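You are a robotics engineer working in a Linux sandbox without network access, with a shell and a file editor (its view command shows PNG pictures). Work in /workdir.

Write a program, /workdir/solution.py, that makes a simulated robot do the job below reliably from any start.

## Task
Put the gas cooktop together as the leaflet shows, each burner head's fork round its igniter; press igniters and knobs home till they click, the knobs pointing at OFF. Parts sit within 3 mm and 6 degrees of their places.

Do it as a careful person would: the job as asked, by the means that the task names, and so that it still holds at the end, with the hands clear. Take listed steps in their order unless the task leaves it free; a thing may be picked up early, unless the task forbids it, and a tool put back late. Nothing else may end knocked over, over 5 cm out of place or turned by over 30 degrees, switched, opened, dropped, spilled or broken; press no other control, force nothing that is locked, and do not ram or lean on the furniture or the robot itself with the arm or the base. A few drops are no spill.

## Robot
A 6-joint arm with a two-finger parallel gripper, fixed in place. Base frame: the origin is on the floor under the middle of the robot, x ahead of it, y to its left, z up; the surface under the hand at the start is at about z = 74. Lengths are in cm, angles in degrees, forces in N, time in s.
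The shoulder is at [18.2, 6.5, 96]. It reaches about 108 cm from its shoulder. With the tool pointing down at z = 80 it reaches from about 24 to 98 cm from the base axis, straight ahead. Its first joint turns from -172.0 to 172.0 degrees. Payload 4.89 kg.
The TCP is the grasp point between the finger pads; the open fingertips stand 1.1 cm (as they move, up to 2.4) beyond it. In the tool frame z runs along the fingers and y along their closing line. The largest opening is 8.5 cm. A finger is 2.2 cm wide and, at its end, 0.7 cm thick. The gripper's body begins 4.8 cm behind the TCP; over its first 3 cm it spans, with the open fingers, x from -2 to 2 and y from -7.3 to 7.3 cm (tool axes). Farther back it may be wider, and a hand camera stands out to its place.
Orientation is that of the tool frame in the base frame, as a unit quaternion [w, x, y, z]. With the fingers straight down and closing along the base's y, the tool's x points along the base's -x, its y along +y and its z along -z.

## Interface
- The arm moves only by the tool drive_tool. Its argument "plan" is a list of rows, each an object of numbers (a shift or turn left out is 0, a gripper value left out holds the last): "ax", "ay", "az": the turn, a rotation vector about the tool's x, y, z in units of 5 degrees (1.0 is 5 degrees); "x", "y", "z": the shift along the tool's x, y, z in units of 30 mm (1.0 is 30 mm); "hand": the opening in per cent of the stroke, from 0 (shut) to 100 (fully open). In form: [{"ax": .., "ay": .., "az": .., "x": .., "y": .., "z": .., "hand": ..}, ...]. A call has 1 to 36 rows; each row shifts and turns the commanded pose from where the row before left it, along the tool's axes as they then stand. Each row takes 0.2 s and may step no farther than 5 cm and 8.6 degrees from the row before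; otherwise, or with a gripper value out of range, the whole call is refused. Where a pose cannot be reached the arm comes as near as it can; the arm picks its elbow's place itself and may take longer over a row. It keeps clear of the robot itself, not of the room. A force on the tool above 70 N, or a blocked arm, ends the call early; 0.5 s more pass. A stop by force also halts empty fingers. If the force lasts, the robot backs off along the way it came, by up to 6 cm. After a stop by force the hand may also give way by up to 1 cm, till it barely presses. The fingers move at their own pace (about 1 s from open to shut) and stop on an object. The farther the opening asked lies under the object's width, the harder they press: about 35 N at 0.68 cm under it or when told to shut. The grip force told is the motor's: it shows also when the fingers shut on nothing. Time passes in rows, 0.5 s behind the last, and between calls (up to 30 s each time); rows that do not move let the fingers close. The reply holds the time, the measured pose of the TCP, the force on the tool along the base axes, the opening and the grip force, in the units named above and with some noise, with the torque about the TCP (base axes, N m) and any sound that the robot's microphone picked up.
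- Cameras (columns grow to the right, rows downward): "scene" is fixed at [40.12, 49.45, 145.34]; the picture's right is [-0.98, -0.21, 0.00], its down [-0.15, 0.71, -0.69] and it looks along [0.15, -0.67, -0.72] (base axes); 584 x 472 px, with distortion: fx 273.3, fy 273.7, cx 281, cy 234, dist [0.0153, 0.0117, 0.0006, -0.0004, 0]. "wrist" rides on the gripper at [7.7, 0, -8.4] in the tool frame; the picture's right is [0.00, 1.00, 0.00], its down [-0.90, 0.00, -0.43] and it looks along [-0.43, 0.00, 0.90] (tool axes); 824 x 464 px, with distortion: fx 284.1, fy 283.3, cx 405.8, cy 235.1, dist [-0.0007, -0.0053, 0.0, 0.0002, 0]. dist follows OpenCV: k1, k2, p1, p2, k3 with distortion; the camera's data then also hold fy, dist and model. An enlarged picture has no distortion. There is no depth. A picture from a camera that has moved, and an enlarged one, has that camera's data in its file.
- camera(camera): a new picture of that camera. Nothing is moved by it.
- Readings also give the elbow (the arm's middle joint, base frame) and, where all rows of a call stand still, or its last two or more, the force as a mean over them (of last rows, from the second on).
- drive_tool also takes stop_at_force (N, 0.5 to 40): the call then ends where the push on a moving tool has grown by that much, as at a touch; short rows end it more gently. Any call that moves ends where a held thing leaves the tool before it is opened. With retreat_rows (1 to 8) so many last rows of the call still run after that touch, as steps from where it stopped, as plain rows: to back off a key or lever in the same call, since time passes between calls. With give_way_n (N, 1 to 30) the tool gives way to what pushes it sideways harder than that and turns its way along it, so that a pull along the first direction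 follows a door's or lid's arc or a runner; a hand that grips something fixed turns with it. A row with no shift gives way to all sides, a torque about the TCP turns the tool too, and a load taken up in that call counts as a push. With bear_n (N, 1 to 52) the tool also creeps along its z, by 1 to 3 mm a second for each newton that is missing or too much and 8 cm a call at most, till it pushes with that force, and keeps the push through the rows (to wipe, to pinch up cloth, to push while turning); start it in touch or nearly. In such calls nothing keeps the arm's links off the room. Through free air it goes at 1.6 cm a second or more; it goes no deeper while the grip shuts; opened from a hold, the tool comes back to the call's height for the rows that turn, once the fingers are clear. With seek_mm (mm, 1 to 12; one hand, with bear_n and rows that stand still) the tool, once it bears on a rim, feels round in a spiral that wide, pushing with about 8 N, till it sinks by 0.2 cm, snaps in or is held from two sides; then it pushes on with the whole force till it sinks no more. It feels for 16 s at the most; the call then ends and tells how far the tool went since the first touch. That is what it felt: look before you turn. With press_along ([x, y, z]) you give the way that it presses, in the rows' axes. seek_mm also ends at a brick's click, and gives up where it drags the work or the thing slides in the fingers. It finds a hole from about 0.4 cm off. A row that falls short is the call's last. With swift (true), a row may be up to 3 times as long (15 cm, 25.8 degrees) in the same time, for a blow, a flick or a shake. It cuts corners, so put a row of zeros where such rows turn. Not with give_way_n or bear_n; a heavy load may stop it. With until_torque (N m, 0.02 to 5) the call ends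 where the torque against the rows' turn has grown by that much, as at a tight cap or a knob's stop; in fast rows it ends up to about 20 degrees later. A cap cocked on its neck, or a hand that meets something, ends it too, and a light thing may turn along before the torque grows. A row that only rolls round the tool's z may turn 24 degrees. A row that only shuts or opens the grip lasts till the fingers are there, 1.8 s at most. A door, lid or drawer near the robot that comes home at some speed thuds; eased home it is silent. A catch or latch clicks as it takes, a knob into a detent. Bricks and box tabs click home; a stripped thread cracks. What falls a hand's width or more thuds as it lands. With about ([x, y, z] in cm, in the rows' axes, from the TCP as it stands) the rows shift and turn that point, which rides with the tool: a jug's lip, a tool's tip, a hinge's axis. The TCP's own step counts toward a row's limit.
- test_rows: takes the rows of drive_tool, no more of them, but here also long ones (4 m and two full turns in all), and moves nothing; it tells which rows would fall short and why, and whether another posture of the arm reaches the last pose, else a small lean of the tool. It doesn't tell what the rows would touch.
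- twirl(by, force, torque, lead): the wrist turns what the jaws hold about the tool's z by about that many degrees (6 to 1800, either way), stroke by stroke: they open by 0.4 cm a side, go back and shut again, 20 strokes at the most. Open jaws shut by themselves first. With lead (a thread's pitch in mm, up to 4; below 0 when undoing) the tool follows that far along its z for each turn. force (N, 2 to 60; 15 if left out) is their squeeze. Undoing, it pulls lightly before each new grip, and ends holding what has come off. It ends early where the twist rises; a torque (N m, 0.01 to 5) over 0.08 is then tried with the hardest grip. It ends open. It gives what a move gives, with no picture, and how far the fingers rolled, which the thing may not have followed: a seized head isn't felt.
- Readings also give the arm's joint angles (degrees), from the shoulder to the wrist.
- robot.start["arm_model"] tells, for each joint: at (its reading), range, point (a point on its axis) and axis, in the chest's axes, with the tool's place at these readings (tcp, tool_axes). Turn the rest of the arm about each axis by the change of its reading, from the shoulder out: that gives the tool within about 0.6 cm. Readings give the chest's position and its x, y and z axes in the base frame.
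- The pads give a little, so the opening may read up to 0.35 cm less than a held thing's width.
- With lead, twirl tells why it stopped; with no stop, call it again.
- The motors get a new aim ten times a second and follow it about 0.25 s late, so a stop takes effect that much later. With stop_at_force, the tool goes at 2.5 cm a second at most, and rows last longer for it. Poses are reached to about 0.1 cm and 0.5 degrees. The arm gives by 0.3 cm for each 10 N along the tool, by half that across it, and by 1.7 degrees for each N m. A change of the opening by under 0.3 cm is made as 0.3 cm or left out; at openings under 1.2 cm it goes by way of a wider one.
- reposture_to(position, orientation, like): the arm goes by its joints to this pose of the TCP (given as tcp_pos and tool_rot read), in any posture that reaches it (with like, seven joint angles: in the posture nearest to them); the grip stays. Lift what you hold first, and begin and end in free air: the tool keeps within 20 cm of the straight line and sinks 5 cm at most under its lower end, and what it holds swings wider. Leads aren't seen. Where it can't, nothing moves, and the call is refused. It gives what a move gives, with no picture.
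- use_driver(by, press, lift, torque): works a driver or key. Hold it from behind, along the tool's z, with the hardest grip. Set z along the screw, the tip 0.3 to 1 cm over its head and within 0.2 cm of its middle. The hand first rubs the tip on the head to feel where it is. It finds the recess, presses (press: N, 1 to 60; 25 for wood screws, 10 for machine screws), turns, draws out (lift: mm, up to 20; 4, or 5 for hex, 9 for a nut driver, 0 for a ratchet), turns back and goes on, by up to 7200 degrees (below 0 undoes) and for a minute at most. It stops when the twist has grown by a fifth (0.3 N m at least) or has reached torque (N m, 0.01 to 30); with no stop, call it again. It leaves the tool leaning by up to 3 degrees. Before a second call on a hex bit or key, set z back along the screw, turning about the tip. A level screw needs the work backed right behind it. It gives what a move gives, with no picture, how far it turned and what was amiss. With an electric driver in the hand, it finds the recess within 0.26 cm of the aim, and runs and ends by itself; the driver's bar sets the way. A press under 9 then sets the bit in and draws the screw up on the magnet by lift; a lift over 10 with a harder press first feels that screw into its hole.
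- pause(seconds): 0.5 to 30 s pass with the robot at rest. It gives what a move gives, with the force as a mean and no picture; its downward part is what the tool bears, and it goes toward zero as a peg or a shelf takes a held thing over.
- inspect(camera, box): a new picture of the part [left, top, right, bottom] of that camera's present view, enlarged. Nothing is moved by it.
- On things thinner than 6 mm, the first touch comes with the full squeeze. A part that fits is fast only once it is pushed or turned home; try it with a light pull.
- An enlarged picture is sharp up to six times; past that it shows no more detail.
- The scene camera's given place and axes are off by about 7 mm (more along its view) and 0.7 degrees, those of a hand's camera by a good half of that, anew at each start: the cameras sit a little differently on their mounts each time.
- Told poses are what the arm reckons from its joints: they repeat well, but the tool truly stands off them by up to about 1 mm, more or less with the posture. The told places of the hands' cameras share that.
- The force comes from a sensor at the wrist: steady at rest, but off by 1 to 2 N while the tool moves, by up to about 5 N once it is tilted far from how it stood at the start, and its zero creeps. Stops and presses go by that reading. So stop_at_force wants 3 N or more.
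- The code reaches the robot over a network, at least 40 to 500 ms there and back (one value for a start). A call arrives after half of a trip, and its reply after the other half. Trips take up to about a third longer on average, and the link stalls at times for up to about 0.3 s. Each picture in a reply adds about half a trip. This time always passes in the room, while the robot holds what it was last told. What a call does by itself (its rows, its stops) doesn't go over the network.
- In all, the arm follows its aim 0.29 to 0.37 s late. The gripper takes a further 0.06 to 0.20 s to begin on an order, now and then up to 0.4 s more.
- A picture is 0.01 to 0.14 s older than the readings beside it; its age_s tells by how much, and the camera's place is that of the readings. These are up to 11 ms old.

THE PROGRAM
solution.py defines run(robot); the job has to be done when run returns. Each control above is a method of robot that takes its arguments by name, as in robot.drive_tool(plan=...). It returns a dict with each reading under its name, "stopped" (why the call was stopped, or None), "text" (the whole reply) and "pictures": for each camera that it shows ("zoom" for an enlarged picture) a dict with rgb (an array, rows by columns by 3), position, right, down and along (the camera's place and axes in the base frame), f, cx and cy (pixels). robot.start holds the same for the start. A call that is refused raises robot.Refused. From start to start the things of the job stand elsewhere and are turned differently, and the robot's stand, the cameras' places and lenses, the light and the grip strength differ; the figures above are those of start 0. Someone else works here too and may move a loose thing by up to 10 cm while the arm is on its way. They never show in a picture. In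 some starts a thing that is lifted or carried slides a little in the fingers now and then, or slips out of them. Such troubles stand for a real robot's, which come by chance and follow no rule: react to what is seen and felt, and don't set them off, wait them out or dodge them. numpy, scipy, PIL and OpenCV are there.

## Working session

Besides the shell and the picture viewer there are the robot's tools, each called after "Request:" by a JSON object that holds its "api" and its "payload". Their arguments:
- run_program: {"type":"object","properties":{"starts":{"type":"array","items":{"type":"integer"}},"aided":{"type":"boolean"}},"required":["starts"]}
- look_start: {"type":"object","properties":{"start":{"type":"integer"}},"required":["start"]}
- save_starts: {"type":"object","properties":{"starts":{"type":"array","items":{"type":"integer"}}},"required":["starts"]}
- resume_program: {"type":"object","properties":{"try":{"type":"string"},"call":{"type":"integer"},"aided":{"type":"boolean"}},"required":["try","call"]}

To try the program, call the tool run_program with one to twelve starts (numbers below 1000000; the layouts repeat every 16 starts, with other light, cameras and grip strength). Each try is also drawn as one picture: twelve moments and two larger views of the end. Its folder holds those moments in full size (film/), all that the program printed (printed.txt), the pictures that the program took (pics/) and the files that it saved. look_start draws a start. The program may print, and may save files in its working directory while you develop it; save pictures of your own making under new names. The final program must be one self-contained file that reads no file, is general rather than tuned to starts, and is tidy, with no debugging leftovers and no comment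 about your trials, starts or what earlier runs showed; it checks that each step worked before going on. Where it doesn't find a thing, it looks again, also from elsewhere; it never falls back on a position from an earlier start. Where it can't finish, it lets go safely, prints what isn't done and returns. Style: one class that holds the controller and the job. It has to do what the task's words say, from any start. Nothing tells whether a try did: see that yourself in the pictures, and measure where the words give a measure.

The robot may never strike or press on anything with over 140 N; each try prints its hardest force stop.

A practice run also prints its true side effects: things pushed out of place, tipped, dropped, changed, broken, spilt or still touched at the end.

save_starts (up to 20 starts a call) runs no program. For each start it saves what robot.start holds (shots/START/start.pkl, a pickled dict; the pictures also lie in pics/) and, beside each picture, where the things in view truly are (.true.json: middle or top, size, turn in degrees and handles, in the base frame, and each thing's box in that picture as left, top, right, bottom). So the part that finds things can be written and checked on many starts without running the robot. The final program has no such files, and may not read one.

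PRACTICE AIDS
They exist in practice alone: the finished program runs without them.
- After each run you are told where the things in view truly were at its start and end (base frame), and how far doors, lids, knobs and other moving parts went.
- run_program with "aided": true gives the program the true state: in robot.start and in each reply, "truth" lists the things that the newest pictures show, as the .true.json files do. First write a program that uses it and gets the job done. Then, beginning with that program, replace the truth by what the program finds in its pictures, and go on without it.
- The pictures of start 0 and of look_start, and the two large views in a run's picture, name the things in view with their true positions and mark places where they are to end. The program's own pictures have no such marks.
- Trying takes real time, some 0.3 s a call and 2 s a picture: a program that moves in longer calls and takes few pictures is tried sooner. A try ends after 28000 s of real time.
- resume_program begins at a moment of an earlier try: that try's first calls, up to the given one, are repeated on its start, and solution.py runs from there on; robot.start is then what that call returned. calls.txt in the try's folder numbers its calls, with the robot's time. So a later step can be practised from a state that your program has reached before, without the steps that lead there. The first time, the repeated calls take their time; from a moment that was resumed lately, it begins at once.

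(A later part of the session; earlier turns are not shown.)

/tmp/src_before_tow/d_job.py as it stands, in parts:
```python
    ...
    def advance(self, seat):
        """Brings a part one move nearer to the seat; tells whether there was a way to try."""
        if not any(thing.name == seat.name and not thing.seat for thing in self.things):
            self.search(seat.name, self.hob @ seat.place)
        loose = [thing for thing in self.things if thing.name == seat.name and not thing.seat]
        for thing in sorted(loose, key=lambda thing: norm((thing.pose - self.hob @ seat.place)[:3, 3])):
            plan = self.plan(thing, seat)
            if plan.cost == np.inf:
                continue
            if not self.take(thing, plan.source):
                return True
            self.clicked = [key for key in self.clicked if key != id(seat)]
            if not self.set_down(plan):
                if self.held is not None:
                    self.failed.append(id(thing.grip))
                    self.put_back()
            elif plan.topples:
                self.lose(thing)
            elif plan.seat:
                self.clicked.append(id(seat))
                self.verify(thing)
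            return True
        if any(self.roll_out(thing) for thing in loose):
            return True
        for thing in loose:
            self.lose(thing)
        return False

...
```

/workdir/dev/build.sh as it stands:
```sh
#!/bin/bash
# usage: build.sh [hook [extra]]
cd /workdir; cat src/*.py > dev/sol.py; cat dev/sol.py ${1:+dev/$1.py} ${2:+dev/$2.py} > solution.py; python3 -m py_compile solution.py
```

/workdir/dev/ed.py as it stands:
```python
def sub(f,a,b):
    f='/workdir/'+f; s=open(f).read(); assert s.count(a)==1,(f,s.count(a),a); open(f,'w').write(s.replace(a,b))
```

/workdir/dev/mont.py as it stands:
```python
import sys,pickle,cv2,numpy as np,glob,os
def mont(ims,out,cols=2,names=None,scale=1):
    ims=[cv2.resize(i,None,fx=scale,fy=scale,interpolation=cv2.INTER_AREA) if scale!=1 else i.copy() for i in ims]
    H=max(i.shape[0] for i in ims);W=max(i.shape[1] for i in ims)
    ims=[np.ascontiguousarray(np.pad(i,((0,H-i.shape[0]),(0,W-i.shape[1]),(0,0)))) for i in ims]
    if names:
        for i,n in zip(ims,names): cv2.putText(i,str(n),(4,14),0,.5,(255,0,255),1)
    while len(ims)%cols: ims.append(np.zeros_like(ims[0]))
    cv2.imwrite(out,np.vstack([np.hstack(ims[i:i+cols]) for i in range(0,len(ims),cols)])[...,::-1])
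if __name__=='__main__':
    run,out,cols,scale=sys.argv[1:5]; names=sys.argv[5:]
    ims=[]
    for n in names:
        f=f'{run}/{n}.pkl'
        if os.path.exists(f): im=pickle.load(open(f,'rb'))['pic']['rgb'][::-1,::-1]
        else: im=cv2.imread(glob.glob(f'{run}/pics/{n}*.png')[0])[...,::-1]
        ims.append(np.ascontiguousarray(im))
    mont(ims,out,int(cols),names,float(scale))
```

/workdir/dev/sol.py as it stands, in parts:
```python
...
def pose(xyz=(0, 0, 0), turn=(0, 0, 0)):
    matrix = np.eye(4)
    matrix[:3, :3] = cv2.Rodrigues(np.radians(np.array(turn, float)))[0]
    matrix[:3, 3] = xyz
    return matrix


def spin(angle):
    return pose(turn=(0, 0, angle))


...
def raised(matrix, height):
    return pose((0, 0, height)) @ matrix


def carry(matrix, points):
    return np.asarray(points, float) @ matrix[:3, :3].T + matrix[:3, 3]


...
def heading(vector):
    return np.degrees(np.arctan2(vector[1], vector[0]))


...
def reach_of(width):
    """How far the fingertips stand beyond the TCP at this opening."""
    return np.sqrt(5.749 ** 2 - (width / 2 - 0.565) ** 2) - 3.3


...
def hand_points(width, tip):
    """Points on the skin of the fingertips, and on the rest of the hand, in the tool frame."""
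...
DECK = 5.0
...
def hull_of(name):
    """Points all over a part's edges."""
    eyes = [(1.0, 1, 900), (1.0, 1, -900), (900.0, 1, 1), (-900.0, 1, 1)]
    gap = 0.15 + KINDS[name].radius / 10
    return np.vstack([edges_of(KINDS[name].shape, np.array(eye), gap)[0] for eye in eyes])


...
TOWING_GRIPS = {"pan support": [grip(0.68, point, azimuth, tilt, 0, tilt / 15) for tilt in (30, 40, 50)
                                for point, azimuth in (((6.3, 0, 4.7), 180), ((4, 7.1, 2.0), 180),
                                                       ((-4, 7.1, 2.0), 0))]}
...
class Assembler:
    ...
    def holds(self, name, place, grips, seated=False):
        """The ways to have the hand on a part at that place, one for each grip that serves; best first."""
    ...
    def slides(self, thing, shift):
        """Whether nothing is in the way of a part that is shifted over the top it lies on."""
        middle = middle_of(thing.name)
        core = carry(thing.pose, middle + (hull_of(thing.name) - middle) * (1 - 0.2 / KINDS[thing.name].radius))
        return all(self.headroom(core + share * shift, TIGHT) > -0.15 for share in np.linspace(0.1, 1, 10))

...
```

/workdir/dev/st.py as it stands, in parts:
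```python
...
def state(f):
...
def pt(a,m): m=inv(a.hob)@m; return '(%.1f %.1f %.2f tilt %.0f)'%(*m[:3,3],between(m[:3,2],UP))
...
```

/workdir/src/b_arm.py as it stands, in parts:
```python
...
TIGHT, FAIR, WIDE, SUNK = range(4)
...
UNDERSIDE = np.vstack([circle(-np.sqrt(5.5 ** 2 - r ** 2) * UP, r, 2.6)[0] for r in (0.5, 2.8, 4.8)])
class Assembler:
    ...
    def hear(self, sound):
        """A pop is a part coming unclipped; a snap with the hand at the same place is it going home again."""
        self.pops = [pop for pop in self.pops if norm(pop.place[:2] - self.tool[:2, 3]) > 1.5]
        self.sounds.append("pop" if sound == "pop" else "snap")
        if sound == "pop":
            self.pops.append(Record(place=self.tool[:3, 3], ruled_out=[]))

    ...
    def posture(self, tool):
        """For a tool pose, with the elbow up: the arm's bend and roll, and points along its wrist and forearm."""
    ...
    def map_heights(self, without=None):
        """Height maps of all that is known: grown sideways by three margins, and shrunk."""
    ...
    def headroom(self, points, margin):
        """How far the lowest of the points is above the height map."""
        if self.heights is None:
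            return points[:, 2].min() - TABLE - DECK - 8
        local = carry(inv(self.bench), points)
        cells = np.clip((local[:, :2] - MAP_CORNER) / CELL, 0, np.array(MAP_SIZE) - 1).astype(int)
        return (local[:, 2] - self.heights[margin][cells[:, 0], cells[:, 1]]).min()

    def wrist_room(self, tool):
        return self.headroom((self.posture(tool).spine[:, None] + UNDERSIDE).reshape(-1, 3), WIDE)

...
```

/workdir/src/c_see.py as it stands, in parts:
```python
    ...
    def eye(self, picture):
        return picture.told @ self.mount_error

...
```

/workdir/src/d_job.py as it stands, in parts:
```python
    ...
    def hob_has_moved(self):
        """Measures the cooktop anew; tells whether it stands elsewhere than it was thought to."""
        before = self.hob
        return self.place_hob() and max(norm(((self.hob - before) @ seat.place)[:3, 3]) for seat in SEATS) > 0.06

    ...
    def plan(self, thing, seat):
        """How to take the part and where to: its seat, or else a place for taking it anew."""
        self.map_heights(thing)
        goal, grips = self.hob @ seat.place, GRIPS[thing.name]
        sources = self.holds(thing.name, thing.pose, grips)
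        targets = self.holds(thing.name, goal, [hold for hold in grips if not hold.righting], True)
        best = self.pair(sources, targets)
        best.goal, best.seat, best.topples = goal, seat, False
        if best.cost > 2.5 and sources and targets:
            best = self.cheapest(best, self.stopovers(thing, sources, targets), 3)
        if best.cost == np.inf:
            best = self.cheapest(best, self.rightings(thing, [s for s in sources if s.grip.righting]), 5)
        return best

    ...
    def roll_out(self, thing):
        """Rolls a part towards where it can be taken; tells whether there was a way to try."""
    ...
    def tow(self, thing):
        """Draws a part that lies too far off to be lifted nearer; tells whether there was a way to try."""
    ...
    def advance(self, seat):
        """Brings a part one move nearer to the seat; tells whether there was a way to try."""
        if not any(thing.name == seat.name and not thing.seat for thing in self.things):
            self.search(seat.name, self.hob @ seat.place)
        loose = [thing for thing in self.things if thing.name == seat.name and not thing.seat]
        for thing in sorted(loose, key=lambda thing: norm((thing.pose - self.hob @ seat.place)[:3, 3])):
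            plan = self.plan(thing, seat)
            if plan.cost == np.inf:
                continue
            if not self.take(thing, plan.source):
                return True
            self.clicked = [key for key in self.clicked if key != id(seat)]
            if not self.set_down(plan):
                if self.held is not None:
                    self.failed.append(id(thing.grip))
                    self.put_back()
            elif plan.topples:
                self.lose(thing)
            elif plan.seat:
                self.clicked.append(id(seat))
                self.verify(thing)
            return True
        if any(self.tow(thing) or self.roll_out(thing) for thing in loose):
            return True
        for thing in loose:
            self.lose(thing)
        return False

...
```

```bash
cd /workdir && for r in 038_start9 038_start13 038_start14; do echo == $r; grep -nE "INJECT| tow |plan pan|hob_has|blocked|calibrate|LOST|review" runs/$r/log.txt | cut -c1-130 | head -14; done; cd dev; cat > t23.py <<'E'
from st import *
f=sorted(glob.glob('/workdir/runs/038_start9/plan*.pkl'))[-1]
a,d,_=state(f); t=a.things[d['thing']]; a.map_heights(t)
print(t.name,pt(a,t.pose),len(a.holds(t.name,t.pose,TOWING_GRIPS[t.name])),[pt(a,inv(np.eye(4))@p) for _,p in a.fixtures])
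home=heading(a.arm.base-t.pose[:3,3])
for L in (6,3): print([a.slides(t,L*spin(home+s)[:3,0]) for s in (0,20,-20,40,-40,60,-60)])
hull=carry(t.pose,hull_of(t.name)); print(a.headroom(hull,TIGHT),hull[:,2].min(),a.bench[2,3]-DECK)
for g in TOWING_GRIPS[t.name]:
    best=min(((a.posture(t.pose@spin(k)@g.tool).bend,a.posture(raised(t.pose@spin(k)@g.tool,9)).bend) for k in (0,90,180,270)),key=lambda x:-x[0]); print(g.tilt,np.round(best))
E
python3 t23.py
```

```text
== 038_start9
3:#15 calibrate (True, '(70.02 -29.04 79.04|-0.0 -0.0 -135.1)', '(-0.25 -0.11 -0.40|-0.2 0.5 0.3)', array([ 7.69,  0.02, -8.45]), 
38:INJECT push 7.0 113.58750696811506
41:#52 lose LOST pan support at (-43.4 24.9 -4.96 tilt 0) 
155:#218 plan pan support at (-43.5 25.0 -4.94 tilt 0) cost inf  
156:#218 plan pan support at (39.8 17.9 -4.97 tilt 0) cost 0.5 w5.3 tilt 0->0 open 7.1 seat 
169:#237 plan pan support at (-43.5 25.0 -4.94 tilt 0) cost inf  
170:#237 tow False 
172:#237 lose LOST pan support at (-43.5 25.0 -4.94 tilt 0) 
179:#242 plan pan support at (-43.5 25.0 -4.95 tilt 0) cost inf  
180:#242 tow False 
182:#242 lose LOST pan support at (-43.5 25.0 -4.95 tilt 0) 
189:#247 plan pan support at (-43.5 25.0 -4.95 tilt 0) cost inf  
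190:#247 tow False 
192:#247 lose LOST pan support at (-43.5 25.0 -4.95 tilt 0) 
== 038_start13
3:#15 calibrate (True, '(66.58 -26.21 78.98|-0.0 -0.0 -135.0)', '(-0.37 -0.02 -0.06|0.2 -0.2 -0.0)', array([ 7.68, -0.02, -8.5 ]),
39:INJECT push 7.0 112.20878515423884
42:#53 lose LOST pan support at (-51.1 21.7 -4.94 tilt 0) 
99:#136 lose LOST igniter at (14.0 -18.4 -4.40 tilt 90) 
169:#230 plan pan support at (-51.1 21.6 -4.97 tilt 0) cost inf  
170:#230 plan pan support at (41.4 6.3 -4.99 tilt 0) cost 0.5 w5.3 tilt 0->0 open 7.1 seat 
182:#247 plan pan support at (-51.1 21.6 -4.97 tilt 0) cost inf  
185:#258 lose LOST pan support at (-47.1 17.2 -4.87 tilt 0) 
186:#258 tow True 
192:#262 plan pan support at (-47.0 17.2 -5.00 tilt 0) cost 3.8 w5.3 tilt 40->40 open 7.1 seat 
216:#297 INJECT the model of the cooktop is off by 0.3
245:#352 calibrate (True, '(66.59 -26.22 79.03|-0.0 -0.0 -134.7)', '(-0.43 0.07 -0.07|0.3 -0.1 -0.2)', array([ 7.69, -0.  , -8.42]
246:#352 hob_has_moved True 
278:#392 review True 
== 038_start14
3:#15 calibrate (True, '(76.55 -23.78 78.99|-0.0 -0.0 -126.8)', '(-0.47 0.00 0.04|0.0 0.3 -0.1)', array([ 7.69, -0.01, -8.47]), ar
36:INJECT push 7.0 110.98754393713097
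39:#52 lose LOST pan support at (-45.2 16.7 -4.97 tilt 0) 
80:#111 lose LOST igniter at (-18.5 -18.7 -4.40 tilt 90) 
162:#223 plan pan support at (-45.2 16.7 -5.00 tilt 0) cost inf  
163:#223 plan pan support at (43.4 17.7 -4.98 tilt 0) cost 0.5 w5.3 tilt 0->0 open 7.1 seat 
175:#240 plan pan support at (-45.2 16.7 -5.00 tilt 0) cost inf  
178:#251 lose LOST pan support at (-41.4 12.0 -4.96 tilt 0) 
179:#251 tow True 
185:#255 plan pan support at (-41.5 12.0 -5.00 tilt 0) cost 3.8 w5.3 tilt 40->40 open 7.1 seat 
209:#289 INJECT the model of the cooktop is off by 0.55
215:#310 calibrate (True, '(76.56 -23.79 79.05|-0.0 -0.0 -126.5)', '(-0.51 0.11 -0.00|0.2 0.4 -0.3)', array([ 7.68, -0.02, -8.44])
266:#379 review True 
pan support (-43.5 25.0 -4.95 tilt 0) 0 ['(4.3 24.7 -4.83 tilt 28)']
[True, True, True, True, True, True, True]
[True, True, True, True, True, True, True]
0.050945267653091264 74.0934173673455 74.0424720996924
30 [0. 0.]
30 [0. 0.]
30 [0. 0.]
40 [6. 0.]
40 [0. 0.]
40 [0. 0.]
50 [25. 27.]
50 [0. 0.]
50 [0. 0.]
```

```bash
cd /workdir && python3 - <<'E'
import sys; sys.path.insert(0,'dev')
from ed import sub
sub('src/d_job.py','''            if plan.cost == np.inf:
                continue
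            if not self.take''','''            if plan.cost == np.inf:
                if self.tow(thing):
                    return True
                continue
            if not self.take''')
sub('src/d_job.py','if any(self.tow(thing) or self.roll_out(thing) for thing in loose):','if any(self.roll_out(thing) for thing in loose):')
sub('src/d_job.py','''        self.map_heights(thing)
        choices = self.holds(thing.name, thing.pose, TOWING_GRIPS.get(thing.name, []))
        home = heading(self.arm.base - thing.pose[:3, 3])
        for length, swerve in product((6, 3), (0, 20, -20, 40, -40, 60, -60)):
            shift = length * spin(home + swerve)[:3, 0]
''','''        home = (self.arm.base - thing.pose[:3, 3])[:2]
        if thing.name not in TOWING_GRIPS or norm(home) < self.arm.upper + self.arm.fore + self.arm.hand / 2:
            return False
        self.map_heights(thing)
        choices = self.holds(thing.name, thing.pose, TOWING_GRIPS[thing.name])
        for length, swerve in product((6, 3), (0, 20, -20, 40, -40, 60, -60)):
            shift = length * spin(heading(home) + swerve)[:3, 0]
''')
E
dev/build.sh hook_dbg x_far && echo built
```

```text
built
```

Request:
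{"api": "run_program", "payload": {"starts": [9,4]}}

```text
start 9: the program ran to its end; ended at 451 s after 249 calls; force stops 0; side effects: none; picture: runs/039_start9/film.png
truly, at the start (base frame, cm): two-burner cooktop body middle [70.0, -28.8, 77.6], turned -135.0 degrees; large drip ring middle [96.5, 5.8, 74.6], turned -102.0 degrees; large burner head middle [76.0, 4.1, 75.0], turned -79.0 degrees; large flame cap middle [82.2, -7.4, 74.7], turned -107.0 degrees; pan support middle [111.6, -15.1, 76.7], turned -100.0 degrees; chrome bezel middle [93.9, -31.9, 74.4], turned 106.0 degrees; small drip ring middle [40.7, -58.3, 74.6], turned 128.0 degrees; small burner head middle [61.3, -55.9, 75.0], turned -71.0 degrees; small flame cap middle [52.5, -44.4, 74.7], turned 93.0 degrees; pan support middle [54.6, -69.7, 76.7], turned 126.0 degrees; chrome bezel middle [32.7, -44.7, 74.4], turned -159.0 degrees; gas knob middle [66.0, -8.9, 75.5], turned -112.0 degrees; white igniter middle [52.7, -14.9, 74.6], turned -150.0 degrees; gas knob middle [39.3, -35.3, 75.5], turned 61.0 degrees; white igniter middle [48.9, -27.7, 74.6], turned -173.0 degrees; igniter holder middle [57.8, -16.6, 74.8], turned -135.0 degrees
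truly, at the end (base frame, cm): two-burner cooktop body middle [70.0, -28.9, 77.6], turned -135.0 degrees; large drip ring middle [78.5, -25.7, 79.6], turned -133.0 degrees; large burner head middle [78.5, -26.4, 81.0], turned -90.0 degrees; large flame cap middle [78.5, -25.7, 82.1], turned -167.0 degrees; pan support middle [118.5, -16.0, 76.7], turned -100.0 degrees; chrome bezel middle [93.9, -31.9, 74.4], turned 106.0 degrees; small drip ring middle [66.8, -37.3, 79.6], turned 157.0 degrees; small burner head middle [66.8, -38.0, 81.0], turned -90.0 degrees; small flame cap middle [66.8, -37.3, 82.1], turned 153.0 degrees; pan support middle [78.4, -25.7, 81.7], turned 135.0 degrees; gas knob middle [66.0, -8.9, 75.5], turned -112.0 degrees; white igniter middle [78.4, -29.4, 81.4], turned -147.0 degrees; white igniter middle [66.8, -40.5, 81.4], turned -104.0 degrees; igniter holder middle [57.8, -16.6, 74.8], turned -135.0 degrees; gas cooktop leaflet middle [91.5, -55.6, 87.3], turned -134.0 degrees
truly, parts that move: red mailer right inner wall turns from 90 (shut) to 0 (open) degrees: 0 at the start, 0 to 0 on the way, 0 at the end
Not done: the pan support of the small burner.
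Not done: the bezel of the large burner.
Not done: the bezel of the small burner.
Not done: the knob of the large burner.
Not done: the knob of the small burner.

start 4: the program ran to its end; ended at 743 s after 404 calls; force stops 0; side effects: none; picture: runs/039_start4/film.png
truly, at the start (base frame, cm): two-burner cooktop body middle [81.0, -38.4, 77.6], turned 52.0 degrees; large drip ring middle [100.4, 7.9, 74.6], turned -179.0 degrees; large burner head middle [100.1, -23.1, 75.0], turned 154.0 degrees; large flame cap middle [93.4, -16.5, 74.7], turned 122.0 degrees; pan support middle [112.4, -9.4, 76.7], turned -55.0 degrees; chrome bezel middle [88.1, -4.0, 74.4], turned 51.0 degrees; small drip ring middle [44.5, -47.4, 74.6], turned 146.0 degrees; small burner head middle [57.9, -52.3, 75.0], turned -36.0 degrees; small flame cap middle [76.3, -68.3, 74.7], turned 17.0 degrees; pan support middle [53.8, -75.9, 76.7], turned -38.0 degrees; chrome bezel middle [52.7, -35.1, 74.4], turned -104.0 degrees; gas knob middle [79.7, -6.6, 75.5], turned 73.0 degrees; white igniter middle [88.7, -12.9, 74.6], turned -132.0 degrees; gas knob middle [59.4, -29.1, 75.5], turned 104.0 degrees; white igniter middle [67.4, -27.3, 74.6], turned 96.0 degrees; igniter holder middle [68.4, -20.2, 74.8], turned -135.0 degrees
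truly, at the end (base frame, cm): two-burner cooktop body middle [81.0, -38.3, 77.6], turned 52.0 degrees; large drip ring middle [73.0, -42.5, 79.6], turned -171.0 degrees; large burner head middle [72.9, -41.8, 81.0], turned 97.0 degrees; large flame cap middle [73.0, -42.5, 82.1], turned 65.0 degrees; pan support middle [83.1, -29.6, 81.7], turned -128.0 degrees; chrome bezel middle [92.6, -37.0, 79.4], turned 28.0 degrees; small drip ring middle [83.2, -29.7, 79.6], turned -176.0 degrees; small burner head middle [83.0, -28.9, 81.0], turned 97.0 degrees; small flame cap middle [83.1, -29.7, 82.1], turned 25.0 degrees; pan support middle [73.0, -42.5, 81.7], turned -38.0 degrees; chrome bezel middle [82.4, -49.9, 79.4], turned -90.0 degrees; gas knob middle [92.6, -37.0, 81.4], turned 52.0 degrees; white igniter middle [82.7, -26.4, 81.4], turned 98.0 degrees; gas knob middle [82.4, -49.9, 81.4], turned 53.0 degrees; white igniter middle [72.5, -38.8, 81.4], turned 131.0 degrees; igniter holder middle [68.4, -20.2, 74.8], turned -135.0 degrees
```

```bash
cd /workdir && grep -nE "INJECT| tow |plan pan|blocked" runs/039_start4/log.txt | cut -c1-130 | head; cd dev; cat > t23.py <<'E'
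from st import *
f=sorted(glob.glob('/workdir/runs/039_start9/plan*.pkl'))
f=[x for x in f if x.endswith('plan218.pkl')] or f[-1:]
a,d,_=state(f[0]); t=max([t for t in a.things if t.name=='pan support'],key=lambda t:t.pose[0,3]); a.map_heights(t)
print(f,pt(a,t.pose))
for g in TOWING_GRIPS[t.name]:
    for k in (0,90,180,270):
        tool=t.pose@spin(k)@g.tool@inv(a.fingers); P=a.posture(tool)
        if P.bend>5:
            tips,rest=(carry(tool@a.fingers,p) for p in hand_points(2.5,reach_of(.68)))
            print(g.tilt,k,'bend %.0f roll %.0f'%(P.bend,P.roll),P.fits,a.posture(raised(tool,9)).fits,'tips %.1f rest %.1f wrist %.1f'%(a.headroom(tips,TIGHT),a.headroom(rest,FAIR),a.wrist_room(tool)))
E
python3 t23.py
```

```text
35:INJECT push 3.0 109.90174624065999
174:#243 plan pan support at (-46.2 -1.7 -5.01 tilt 0) cost 0.5 w5.3 tilt 0->0 open 7.1 seat 
186:#260 plan pan support at (43.8 -9.8 -5.00 tilt 0) cost inf  
190:#271 tow True 
196:#275 plan pan support at (40.7 -4.8 -5.00 tilt 0) cost 3.2 w5.3 tilt 40->40 open 7.1 seat 
220:#309 INJECT the model of the cooktop is off by 0.8
['/workdir/runs/039_start9/plan247.pkl'] (-43.5 24.9 -4.93 tilt 0)
40 90 bend 7 roll -4 False False tips 4.1 rest 6.5 wrist 2.9
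50 90 bend 25 roll -4 True True tips 3.9 rest 3.9 wrist -2.0
```

```bash
cd /workdir/dev; grep -nE " tow |plan pan" ../runs/039_start9/log.txt | head -3 | cut -c1-100; cat > t23.py <<'E'
from st import *
for f in sorted(glob.glob('/workdir/runs/039_start9/plan*.pkl')):
    a,d,_=state(f)
    if d['seat']!=8: continue
    t=max([t for t in a.things if t.name=='pan support'],key=lambda t:t.pose[0,3]); a.map_heights(t)
    g=[g for g in TOWING_GRIPS[t.name] if g.tilt==50][0]
    tool=t.pose@spin(90)@g.tool; P=a.posture(tool)
    print(f[-11:],[(carry(inv(a.hob),s).round(1).tolist(),round(a.headroom(s+UNDERSIDE,WIDE),1)) for s in P.spine])
E
python3 t23.py; cd ..; dev/build.sh hook_dbg
```

```text
155:#220 plan pan support at (-43.5 24.9 -4.94 tilt 0) cost inf  
156:#220 tow False 
157:#220 plan pan support at (39.8 17.9 -4.97 tilt 0) cost 0.5 w5.3 tilt 0->0 open 7.1 seat 
plan220.pkl [([-28.4, 2.9, 16.9], 16.4), ([-26.8, 0.1, 13.1], 12.6), ([-25.2, -2.8, 9.2], 8.8), ([-19.4, 0.5, 9.2], 4.1), ([-13.5, 3.7, 9.2], 0.7), ([-15.1, 6.6, 8.1], -0.2), ([-10.3, -2.1, 11.5], 2.9)]
```

Request:
{"api": "run_program", "payload": {"starts": [101,108,110,114,116,119,121,127]}}

```text
start 101: the program ran to its end; ended at 650 s after 319 calls; force stops 0; side effects: none; picture: runs/040_start101/film.png
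truly, at the start (base frame, cm): two-burner cooktop body middle [66.5, -25.3, 77.6], turned -135.0 degrees; large drip ring middle [83.8, 5.7, 74.6], turned 130.0 degrees; large burner head middle [91.1, -16.2, 75.0], turned 148.0 degrees; large flame cap middle [63.8, -1.9, 74.7], turned -26.0 degrees; pan support middle [106.9, -8.4, 76.7], turned -2.0 degrees; chrome bezel middle [80.8, -8.5, 74.4], turned 76.0 degrees; small drip ring middle [30.5, -54.1, 74.6], turned -25.0 degrees; small burner head middle [48.4, -44.8, 75.0], turned -64.0 degrees; small flame cap middle [71.5, -45.8, 74.7], turned -79.0 degrees; pan support middle [48.5, -64.3, 76.7], turned -49.0 degrees; chrome bezel middle [39.0, -41.3, 74.4], turned 127.0 degrees; gas knob middle [74.9, -1.6, 75.5], turned 120.0 degrees; white igniter middle [54.6, -6.5, 74.6], turned -40.0 degrees; gas knob middle [36.1, -31.6, 75.5], turned -66.0 degrees; white igniter middle [50.3, -9.6, 74.6], turned -159.0 degrees; igniter holder middle [54.2, -13.1, 74.8], turned -135.0 degrees
truly, at the end (base frame, cm): two-burner cooktop body middle [66.5, -25.3, 77.6], turned -135.0 degrees; large drip ring middle [74.8, -22.1, 79.6], turned 100.0 degrees; large burner head middle [74.9, -22.8, 81.0], turned -90.0 degrees; large flame cap middle [74.9, -22.2, 82.1], turned -40.0 degrees; pan support middle [75.0, -22.1, 81.7], turned -45.0 degrees; chrome bezel middle [66.4, -13.7, 79.4], turned 16.0 degrees; small drip ring middle [63.3, -33.7, 79.6], turned 19.0 degrees; small burner head middle [63.3, -34.5, 81.0], turned -90.0 degrees; small flame cap middle [63.3, -33.8, 82.1], turned -79.0 degrees; pan support middle [63.4, -33.8, 81.7], turned -45.0 degrees; chrome bezel middle [54.8, -25.3, 79.4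], turned 143.0 degrees; gas knob middle [66.4, -13.7, 81.4], turned -135.0 degrees; white igniter middle [74.9, -25.9, 81.4], turned -73.0 degrees; gas knob middle [54.8, -25.2, 81.4], turned -135.0 degrees; white igniter middle [63.3, -37.0, 81.4], turned -132.0 degrees; igniter holder middle [54.2, -13.1, 74.8], turned -135.0 degrees

start 108: the program ran to its end; ended at 623 s after 332 calls; force stops 0; side effects: none; picture: runs/040_start108/film.png
truly, at the start (base frame, cm): two-burner cooktop body middle [77.1, -21.8, 77.6], turned -135.0 degrees; large drip ring middle [97.2, 18.5, 74.6], turned -111.0 degrees; large burner head middle [87.0, -39.7, 75.0], turned 23.0 degrees; large flame cap middle [72.8, 1.0, 74.7], turned 135.0 degrees; pan support middle [102.8, -4.2, 76.7], turned 47.0 degrees; chrome bezel middle [90.3, 1.0, 74.4], turned -122.0 degrees; small drip ring middle [36.3, -49.0, 74.6], turned -10.0 degrees; small burner head middle [64.6, -53.0, 75.0], turned 48.0 degrees; small flame cap middle [44.3, -34.8, 74.7], turned -41.0 degrees; pan support middle [52.0, -58.1, 76.7], turned 45.0 degrees; chrome bezel middle [52.5, -31.5, 74.4], turned -55.0 degrees; gas knob middle [83.2, 12.5, 75.5], turned -89.0 degrees; white igniter middle [65.9, -0.6, 74.6], turned 61.0 degrees; gas knob middle [54.1, -19.4, 75.5], turned -140.0 degrees; white igniter middle [63.8, -5.9, 74.6], turned -112.0 degrees
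truly, at the end (base frame, cm): two-burner cooktop body middle [77.1, -21.8, 77.6], turned -135.0 degrees; large drip ring middle [85.5, -18.7, 79.6], turned -126.0 degrees; large burner head middle [85.5, -19.3, 81.0], turned -90.0 degrees; large flame cap middle [85.5, -18.6, 82.1], turned 106.0 degrees; pan support middle [85.4, -18.6, 81.7], turned -45.0 degrees; chrome bezel middle [77.0, -10.2, 79.4], turned -121.0 degrees; small drip ring middle [74.0, -30.2, 79.6], turned 23.0 degrees; small burner head middle [74.0, -30.9, 81.0], turned -90.0 degrees; small flame cap middle [74.0, -30.2, 82.1], turned -25.0 degrees; pan support middle [74.0, -30.3, 81.7], turned 45.0 degrees; chrome bezel middle [65.4, -21.8, 79.4], turned 20.0 degrees; gas knob middle [77.0, -10.1, 81.4], turned -135.0 degrees; white igniter middle [85.5, -22.3, 81.4], turned -151.0 degrees; gas knob middle [65.4, -21.7, 81.4], turned -135.0 degrees; white igniter middle [73.9, -33.4, 81.4], turned -91.0 degrees; igniter holder middle [64.8, -9.5, 74.8], turned -135.0 degrees

start 110: the program ran to its end; ended at 615 s after 337 calls; force stops 0; side effects: none; picture: runs/040_start110/film.png
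truly, at the start (base frame, cm): two-burner cooktop body middle [76.5, -23.7, 77.6], turned -127.0 degrees; large drip ring middle [95.7, 14.0, 74.6], turned 116.0 degrees; large burner head middle [102.9, -12.6, 75.0], turned 175.0 degrees; large flame cap middle [91.5, -3.4, 74.7], turned -128.0 degrees; pan support middle [110.0, 2.3, 76.7], turned 43.0 degrees; chrome bezel middle [85.5, 1.2, 74.4], turned 129.0 degrees; small drip ring middle [46.9, -39.3, 74.6], turned 62.0 degrees; small burner head middle [68.4, -50.6, 75.0], turned -66.0 degrees; small flame cap middle [62.3, -43.3, 74.7], turned 111.0 degrees; pan support middle [64.9, -69.2, 76.7], turned 81.0 degrees; chrome bezel middle [52.9, -18.6, 74.4], turned -42.0 degrees; gas knob middle [81.6, 9.1, 75.5], turned 165.0 degrees; white igniter middle [71.2, -2.8, 74.6], turned 83.0 degrees; gas knob middle [43.2, -25.8, 75.5], turned 146.0 degrees; white igniter middle [64.9, -2.4, 74.6], turned 9.0 degrees; igniter holder middle [64.8, -9.5, 74.8], turned -135.0 degrees
truly, at the end (base frame, cm): two-burner cooktop body middle [76.5, -23.7, 77.6], turned -127.0 degrees; large drip ring middle [84.4, -19.4, 79.6], turned 93.0 degrees; large burner head middle [84.5, -20.0, 81.0], turned -82.0 degrees; large flame cap middle [84.3, -19.4, 82.1], turned -164.0 degrees; pan support middle [84.3, -19.4, 81.7], turned -36.0 degrees; chrome bezel middle [74.8, -12.2, 79.4], turned 122.0 degrees; small drip ring middle [74.5, -32.5, 79.6], turned 85.0 degrees; small burner head middle [74.6, -33.2, 81.0], turned -81.0 degrees; small flame cap middle [74.6, -32.5, 82.1], turned 165.0 degrees; pan support middle [74.6, -32.5, 81.7], turned 144.0 degrees; chrome bezel middle [64.9, -25.4, 79.4], turned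 -49.0 degrees; gas knob middle [74.7, -12.2, 81.4], turned -126.0 degrees; white igniter middle [84.9, -23.0, 81.4], turned -155.0 degrees; gas knob middle [64.9, -25.4, 81.4], turned -127.0 degrees; white igniter middle [75.1, -35.7, 81.4], turned -97.0 degrees; igniter holder middle [64.8, -9.5, 74.8], turned -135.0 degrees
truly, parts that move: red mailer right inner wall turns from 90 (shut) to 0 (open) degrees: 0 at the start, 0 to 0 on the way, 0 at the end

start 114: the program ran to its end; ended at 664 s after 341 calls; force stops 0; side effects: none; picture: runs/040_start114/film.png
truly, at the start (base frame, cm): two-burner cooktop body middle [70.0, -35.9, 77.6], turned -135.0 degrees; large drip ring middle [85.9, -1.4, 74.6], turned -33.0 degrees; large burner head middle [102.5, -27.4, 75.0], turned -7.0 degrees; large flame cap middle [91.4, -22.7, 74.7], turned 142.0 degrees; pan support middle [109.5, -13.9, 76.7], turned 133.0 degrees; chrome bezel middle [81.6, -15.8, 74.4], turned -131.0 degrees; small drip ring middle [31.5, -56.6, 74.6], turned 118.0 degrees; small burner head middle [61.6, -61.3, 75.0], turned 117.0 degrees; small flame cap middle [52.1, -51.0, 74.7], turned -49.0 degrees; pan support middle [54.1, -74.4, 76.7], turned -148.0 degrees; chrome bezel middle [44.3, -36.3, 74.4], turned 175.0 degrees; gas knob middle [72.4, -7.6, 75.5], turned -68.0 degrees; white igniter middle [49.3, -31.2, 74.6], turned 141.0 degrees; gas knob middle [42.8, -49.8, 75.5], turned 36.0 degrees; white igniter middle [51.8, -24.0, 74.6], turned -100.0 degrees; igniter holder middle [57.8, -23.7, 74.8], turned -135.0 degrees
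truly, at the end (base frame, cm): two-burner cooktop body middle [70.0, -35.9, 77.6], turned -135.0 degrees; large drip ring middle [78.4, -32.7, 79.6], turned -63.0 degrees; large burner head middle [78.4, -33.5, 81.0], turned -90.0 degrees; large flame cap middle [78.4, -32.7, 82.1], turned 82.0 degrees; pan support middle [78.4, -32.7, 81.7], turned 135.0 degrees; chrome bezel middle [69.9, -24.2, 79.4], turned 168.0 degrees; small drip ring middle [66.9, -44.3, 79.6], turned 148.0 degrees; small burner head middle [66.8, -45.1, 81.0], turned -90.0 degrees; small flame cap middle [66.8, -44.4, 82.1], turned 12.0 degrees; pan support middle [66.7, -44.4, 81.7], turned -135.0 degrees; chrome bezel middle [58.3, -35.9, 79.4], turned -170.0 degrees; gas knob middle [69.9, -24.3, 81.4], turned -135.0 degrees; white igniter middle [66.8, -47.6, 81.4], turned -90.0 degrees; gas knob middle [58.3, -35.9, 81.4], turned -135.0 degrees; white igniter middle [78.4, -36.5, 81.4], turned -152.0 degrees; igniter holder middle [57.8, -23.7, 74.8], turned -135.0 degrees

start 116: the program ran to its end; ended at 643 s after 351 calls; force stops 0; side effects: none; picture: runs/040_start116/film.png
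truly, at the start (base frame, cm): two-burner cooktop body middle [81.0, -38.4, 77.6], turned 52.0 degrees; large drip ring middle [100.4, 7.9, 74.6], turned -179.0 degrees; large burner head middle [100.1, -23.1, 75.0], turned 154.0 degrees; large flame cap middle [93.4, -16.5, 74.7], turned 122.0 degrees; pan support middle [112.4, -9.4, 76.7], turned -55.0 degrees; chrome bezel middle [88.1, -4.0, 74.4], turned 51.0 degrees; small drip ring middle [44.5, -47.4, 74.6], turned 146.0 degrees; small burner head middle [57.9, -52.3, 75.0], turned -36.0 degrees; small flame cap middle [76.3, -68.3, 74.7], turned 17.0 degrees; pan support middle [53.8, -75.9, 76.7], turned -38.0 degrees; chrome bezel middle [52.7, -35.1, 74.4], turned -104.0 degrees; gas knob middle [79.7, -6.6, 75.5], turned 73.0 degrees; white igniter middle [88.7, -12.9, 74.6], turned -132.0 degrees; gas knob middle [59.4, -29.1, 75.5], turned 104.0 degrees; igniter holder middle [68.4, -20.2, 74.8], turned -135.0 degrees
truly, at the end (base frame, cm): two-burner cooktop body middle [81.0, -38.3, 77.6], turned 52.0 degrees; large drip ring middle [73.0, -42.4, 79.6], turned -158.0 degrees; large burner head middle [72.9, -41.8, 81.0], turned 97.0 degrees; large flame cap middle [73.0, -42.5, 82.1], turned 69.0 degrees; pan support middle [83.0, -29.6, 81.7], turned -128.0 degrees; chrome bezel middle [92.5, -37.0, 79.4], turned 43.0 degrees; small drip ring middle [83.2, -29.5, 79.6], turned -177.0 degrees; small burner head middle [83.0, -28.9, 81.0], turned 97.0 degrees; small flame cap middle [83.1, -29.6, 82.1], turned 25.0 degrees; pan support middle [72.9, -42.5, 81.7], turned -38.0 degrees; chrome bezel middle [82.4, -49.9, 79.4], turned -97.0 degrees; gas knob middle [92.6, -37.0, 81.4], turned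 52.0 degrees; white igniter middle [82.7, -26.4, 81.4], turned 68.0 degrees; gas knob middle [82.5, -49.9, 81.4], turned 51.0 degrees; white igniter middle [72.6, -38.8, 81.4], turned 130.0 degrees; igniter holder middle [68.4, -20.2, 74.8], turned -135.0 degrees
truly, parts that move: red mailer right inner wall turns from 90 (shut) to 0 (open) degrees: 0 at the start, 0 to 0 on the way, 0 at the end

start 119: the program ran to its end; ended at 828 s after 378 calls; force stops 0; side effects: none; picture: runs/040_start119/film.png
truly, at the start (base frame, cm): two-burner cooktop body middle [70.0, -21.8, 77.6], turned -135.0 degrees; large drip ring middle [96.1, 17.9, 74.6], turned 8.0 degrees; large burner head middle [98.4, -14.0, 75.0], turned -165.0 degrees; large flame cap middle [92.2, -7.1, 74.7], turned 134.0 degrees; pan support middle [107.9, 0.7, 76.7], turned 145.0 degrees; chrome bezel middle [81.5, 0.4, 74.4], turned -102.0 degrees; small drip ring middle [33.6, -33.5, 74.6], turned -25.0 degrees; small burner head middle [57.7, -41.0, 75.0], turned 129.0 degrees; small flame cap middle [69.3, -60.7, 74.7], turned -20.0 degrees; pan support middle [46.3, -52.1, 76.7], turned -138.0 degrees; chrome bezel middle [51.4, -34.1, 74.4], turned 145.0 degrees; gas knob middle [74.3, 4.2, 75.5], turned -77.0 degrees; white igniter middle [54.7, -8.5, 74.6], turned 6.0 degrees; gas knob middle [45.5, -20.0, 75.5], turned 74.0 degrees; white igniter middle [51.2, -16.4, 74.6], turned -78.0 degrees; poaching cup middle [29.9, -81.7, 76.3], turned -75.0 degrees
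truly, at the end (base frame, cm): two-burner cooktop body middle [70.0, -21.8, 77.6], turned -135.0 degrees; large drip ring middle [78.5, -18.6, 79.6], turned -24.0 degrees; large burner head middle [78.5, -19.3, 81.0], turned -90.0 degrees; large flame cap middle [78.5, -18.7, 82.1], turned 86.0 degrees; pan support middle [78.5, -18.6, 81.7], turned 135.0 degrees; chrome bezel middle [70.0, -10.1, 79.4], turned -131.0 degrees; small drip ring middle [66.9, -30.3, 79.6], turned 7.0 degrees; small burner head middle [66.9, -31.0, 81.0], turned -90.0 degrees; small flame cap middle [66.9, -30.2, 82.1], turned 40.0 degrees; pan support middle [66.8, -30.3, 81.7], turned -135.0 degrees; chrome bezel middle [58.4, -21.7, 79.4], turned -109.0 degrees; gas knob middle [69.9, -10.1, 81.4], turned -135.0 degrees; white igniter middle [66.8, -33.4, 81.4], turned 4.0 degrees; gas knob middle [58.3, -21.7, 81.4], turned -135.0 degrees; white igniter middle [78.4, -22.3, 81.4], turned -152.0 degrees; igniter holder middle [57.8, -9.5, 74.8], turned -135.0 degrees

start 121: the program ran to its end; ended at 564 s after 342 calls; force stops 0; side effects: none; picture: runs/040_start121/film.png
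truly, at the start (base frame, cm): two-burner cooktop body middle [70.0, -28.9, 77.6], turned -135.0 degrees; large drip ring middle [96.5, 5.8, 74.6], turned -102.0 degrees; large burner head middle [76.0, 4.1, 75.0], turned -79.0 degrees; large flame cap middle [82.2, -7.5, 74.7], turned -107.0 degrees; pan support middle [111.6, -15.1, 76.7], turned -100.0 degrees; chrome bezel middle [93.9, -31.9, 74.4], turned 106.0 degrees; small drip ring middle [40.7, -58.3, 74.6], turned 128.0 degrees; small burner head middle [61.3, -55.9, 75.0], turned -71.0 degrees; small flame cap middle [52.5, -44.4, 74.7], turned 93.0 degrees; pan support middle [54.5, -69.7, 76.7], turned 126.0 degrees; chrome bezel middle [32.7, -44.7, 74.4], turned -159.0 degrees; gas knob middle [66.0, -8.9, 75.5], turned -112.0 degrees; white igniter middle [52.7, -14.9, 74.6], turned -150.0 degrees; gas knob middle [39.3, -35.3, 75.5], turned 61.0 degrees; white igniter middle [48.9, -27.7, 74.6], turned -173.0 degrees; igniter holder middle [57.8, -16.6, 74.8], turned -135.0 degrees
truly, at the end (base frame, cm): two-burner cooktop body middle [70.0, -28.9, 77.6], turned -135.0 degrees; large drip ring middle [78.4, -25.6, 79.6], turned -133.0 degrees; large burner head middle [78.4, -26.4, 81.0], turned -90.0 degrees; large flame cap middle [78.4, -25.7, 82.1], turned -167.0 degrees; pan support middle [78.4, -25.6, 81.7], turned -135.0 degrees; chrome bezel middle [70.0, -17.2, 79.4], turned 121.0 degrees; small drip ring middle [66.8, -37.2, 79.6], turned 158.0 degrees; small burner head middle [66.9, -38.0, 81.0], turned -90.0 degrees; small flame cap middle [66.8, -37.3, 82.1], turned 153.0 degrees; pan support middle [66.9, -37.4, 81.7], turned 135.0 degrees; chrome bezel middle [58.3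, -28.8, 79.4], turned -129.0 degrees; gas knob middle [69.9, -17.2, 81.4], turned -136.0 degrees; white igniter middle [78.4, -29.4, 81.4], turned -152.0 degrees; gas knob middle [58.3, -28.8, 81.4], turned -135.0 degrees; white igniter middle [66.8, -40.5, 81.4], turned -149.0 degrees; igniter holder middle [57.8, -16.6, 74.8], turned -135.0 degrees

start 127: the program ran to its end; ended at 573 s after 330 calls; force stops 0; side effects: none; picture: runs/040_start127/film.png
truly, at the start (base frame, cm): two-burner cooktop body middle [72.4, -24.5, 77.6], turned -134.0 degrees; large drip ring middle [87.2, 19.1, 74.6], turned 135.0 degrees; large burner head middle [94.1, -5.2, 75.0], turned -155.0 degrees; large flame cap middle [73.2, 4.3, 74.7], turned 179.0 degrees; pan support middle [108.3, 5.5, 76.7], turned 126.0 degrees; chrome bezel middle [64.4, -0.6, 74.4], turned 90.0 degrees; small drip ring middle [30.1, -45.1, 74.6], turned -146.0 degrees; small burner head middle [60.2, -49.6, 75.0], turned 72.0 degrees; small flame cap middle [57.2, -41.7, 74.7], turned 44.0 degrees; pan support middle [47.5, -65.8, 76.7], turned 163.0 degrees; chrome bezel middle [42.6, -39.4, 74.4], turned 112.0 degrees; gas knob middle [78.0, 10.6, 75.5], turned -59.0 degrees; white igniter middle [57.9, -4.8, 74.6], turned -148.0 degrees; gas knob middle [40.1, -29.8, 75.5], turned -25.0 degrees; white igniter middle [66.3, -8.5, 74.6], turned -92.0 degrees; igniter holder middle [57.8, -9.6, 74.8], turned -135.0 degrees
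truly, at the end (base frame, cm): two-burner cooktop body middle [72.5, -24.5, 77.6], turned -134.0 degrees; large drip ring middle [80.9, -21.2, 79.6], turned 106.0 degrees; large burner head middle [80.8, -22.0, 81.0], turned -90.0 degrees; large flame cap middle [80.8, -21.3, 82.1], turned 149.0 degrees; pan support middle [80.7, -21.2, 81.7], turned 46.0 degrees; chrome bezel middle [72.3, -12.9, 79.4], turned 76.0 degrees; small drip ring middle [69.4, -33.0, 79.6], turned -100.0 degrees; small burner head middle [69.3, -33.7, 81.0], turned -89.0 degrees; small flame cap middle [69.4, -33.0, 82.1], turned 119.0 degrees; pan support middle [69.4, -33.1, 81.7], turned -134.0 degrees; chrome bezel middle [60.8, -24.6, 79.4], turned 127.0 degrees; gas knob middle [72.3, -12.9, 81.4], turned -135.0 degrees; white igniter middle [69.4, -36.2, 81.4], turned -94.0 degrees; gas knob middle [60.8, -24.6, 81.4], turned -135.0 degrees; white igniter middle [80.9, -25.0, 81.4], turned -154.0 degrees; gas cooktop leaflet middle [87.8, -49.3, 87.3], turned -140.0 degrees
```

```bash
cd /workdir; ls runs | tail -20; cat dev/build.sh; cat dev/an.sh; wc -l src/*.py
```

```text
034_start19
034_start22
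035_start10
035_start13
035_start9
036_start13
037_start13
038_start13
038_start14
038_start9
039_start4
039_start9
040_start101
040_start108
040_start110
040_start114
040_start116
040_start119
040_start121
040_start127
#!/bin/bash
# usage: build.sh [hook [extra]]
cd /workdir; cat src/*.py > dev/sol.py; cat dev/sol.py ${1:+dev/$1.py} ${2:+dev/$2.py} > solution.py; python3 -m py_compile solution.py
#!/bin/bash
# anomalies only, for each run dir given
for r in "$@"; do echo "== $r"; head -3 /workdir/runs/$r/printed.txt
python3 - $r <<'Q'
import sys,re
t=open('/workdir/runs/'+sys.argv[1]+'/log.txt').read()
on=False; out=[]
for l in t.split('\n'):
    if 'survey' in l:
        on=True
        if 'missing []' in l: continue
    if 'calibrate' in l and 'True' in l and not on: continue
    if not on and not re.search('False|Trace|Error|stop: row',l): continue
    m=re.search(r'fit#.* o([\d.]+) i([\d.]+)',l)
    if m and (float(m[1])+float(m[2])>1.32 or ' hob ' in l): continue
    if re.search(r'take \(True|stage h=|touch F|scan \[|====|lower \(True|plan .*seat (\[\d+s\])?$|port_turn|fork_turn None|review True|attitudes|triangulate \(|search .* missing \[\]|travel False|set_down False',l): continue
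    if 'bear=' in l and not re.search('seek|pop|thud|left the',l): continue
    if l.strip(): out.append(l[:150].replace('large','L').replace('small','S'))
print('\n'.join(out[:int(__import__('os').environ.get('N',25))]))
Q
done
  522 src/a_geom.py
  246 src/b_arm.py
  506 src/c_see.py
  601 src/d_job.py
 1875 total
```

```bash
cd /workdir; dev/an.sh $(ls runs | grep '^040_') 2>&1 | cut -c1-220 | head -120
```

```text
== 040_start101
   #110 bear=8 seek=3 stop: row 8: it sank and bears again, or is held from two sides F [-0.4, 2.9, -0.6] w 1.19 z 82.73 
   #292 bear=8 seek=3 stop: row 8: it sank and bears again, or is held from two sides F [0.0, 0.6, 1.4] w 1.19 z 84.27 
== 040_start108
#75 plan igniter at (-1.4 -20.6 -4.41 tilt 90) cost 5.0 w2.9 tilt 0->45 open 3.9 STAGE (30.0 -6.2 -4.40 tilt 90) [5s]
== 040_start110
#75 plan igniter at (-14.1 -17.2 -4.40 tilt 90) cost 3.0 w1.2 tilt 15->15 open 2.2 STAGE (-20.8 -15.9 -4.40 tilt 90) 
#155 fork_turn 115.71428571428571 
#155 take (False, 'w', 5.77) 
== 040_start114
#95 plan igniter at (11.3 -18.7 -4.41 tilt 90) cost 2.9 w1.2 tilt 0->0 open 3.0 STAGE (11.9 -18.6 -4.40 tilt 90) 
#132 fork_turn 12.857142857142858 
#225 lose LOST pan support at (38.4 15.8 -4.96 tilt 0) 
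#225 take (False, 'w', 0.0) 
#227 examine False 
== 040_start116
#73 plan igniter at (0.8 17.8 -4.42 tilt 90) cost 3.2 w1.2 tilt 15->15 open 2.2 STAGE (-14.5 16.5 -4.40 tilt 90) 
#110 plan igniter at (24.4 9.5 -4.40 tilt 90) cost 2.9 w1.2 tilt 0->0 open 3.0 STAGE (24.1 10.9 -4.40 tilt 90) 
   fit#127 igniter d=(-0.00 -0.11 0.04|-2.2 0.0 -0.0) o0.37 i0.21 s1.00 g0.05 
   fit#129 igniter d=(-0.00 -0.40 -0.01|1.9 0.0 0.0) o0.44 i0.76 s1.00 g0.02 
== 040_start119
#75 plan igniter at (0.9 -20.0 -4.41 tilt 90) cost inf  
#75 tow False 
   #90 bear=8 seek=3 stop: row 8: it sank and bears again, or is held from two sides F [0.8, 1.6, 1.0] w 1.21 z 83.13 
#97 plan igniter at (0.9 -20.0 -4.41 tilt 90) cost inf  
#97 tow False 
#97 way_out ('(1.66 -20.84 -1.47|161.8 78.9 -0.0)', array([-0.37, -0.47])) 
#108 lose LOST igniter at (0.6 -20.5 -4.36 tilt 90) 
#108 roll_out True 
#112 examine ('(0.7 -20.4 -4.40 tilt 90)', 'flat', '') [6s]
#112 plan igniter at (0.7 -20.4 -4.40 tilt 90) cost inf  
#112 tow False 
#112 way_out ('(1.80 -20.80 -1.46|162.1 78.2 -0.0)', array([-0.62, -0.78])) 
#123 lose LOST igniter at (0.0 -21.2 -4.37 tilt 90) 
#123 roll_out True 
#127 examine ('(0.1 -21.1 -4.40 tilt 90)', 'flat', '') [6s]
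#127 plan igniter at (0.1 -21.1 -4.40 tilt 90) cost 3.1 w1.2 tilt 0->0 open 1.8 STAGE (21.3 -14.8 -4.40 tilt 90) 
   #157 bear=8 seek=3 stop: row 8: it sank and bears again, or is held from two sides F [1.1, 1.6, 1.5] w 1.17 z 83.07 
   #208  stop: row 5: the held thing left the tool F [-0.1, 0.0, -0.1] w 1.33 z 83.03 
#211 lose LOST L flame cap at (-21.7 4.9 1.34 tilt 0) 
   fit#214 S flame cap d=(-0.33 0.01 -0.00|0.0 0.0 0.0) o0.37 i0.31 s1.00 g0.06 
== 040_start121
#95 plan igniter at (14.5 -16.3 -4.40 tilt 90) cost 3.6 w1.2 tilt 30->30 open 2.2 STAGE (10.2 -20.1 -4.40 tilt 90) [4s]
#201 plan pan support at (-39.1 19.6 -4.99 tilt 0) cost 4.2 w5.3 tilt 50->50 open 7.1 STAGE (-28.2 10.0 -5.00 tilt 0) 
== 040_start127
#97 plan igniter at (-3.4 -24.5 -4.40 tilt 90) cost 4.9 w2.9 tilt 15->15 open 4.7 STAGE (13.7 -18.5 -4.40 tilt 90) [6s]
```

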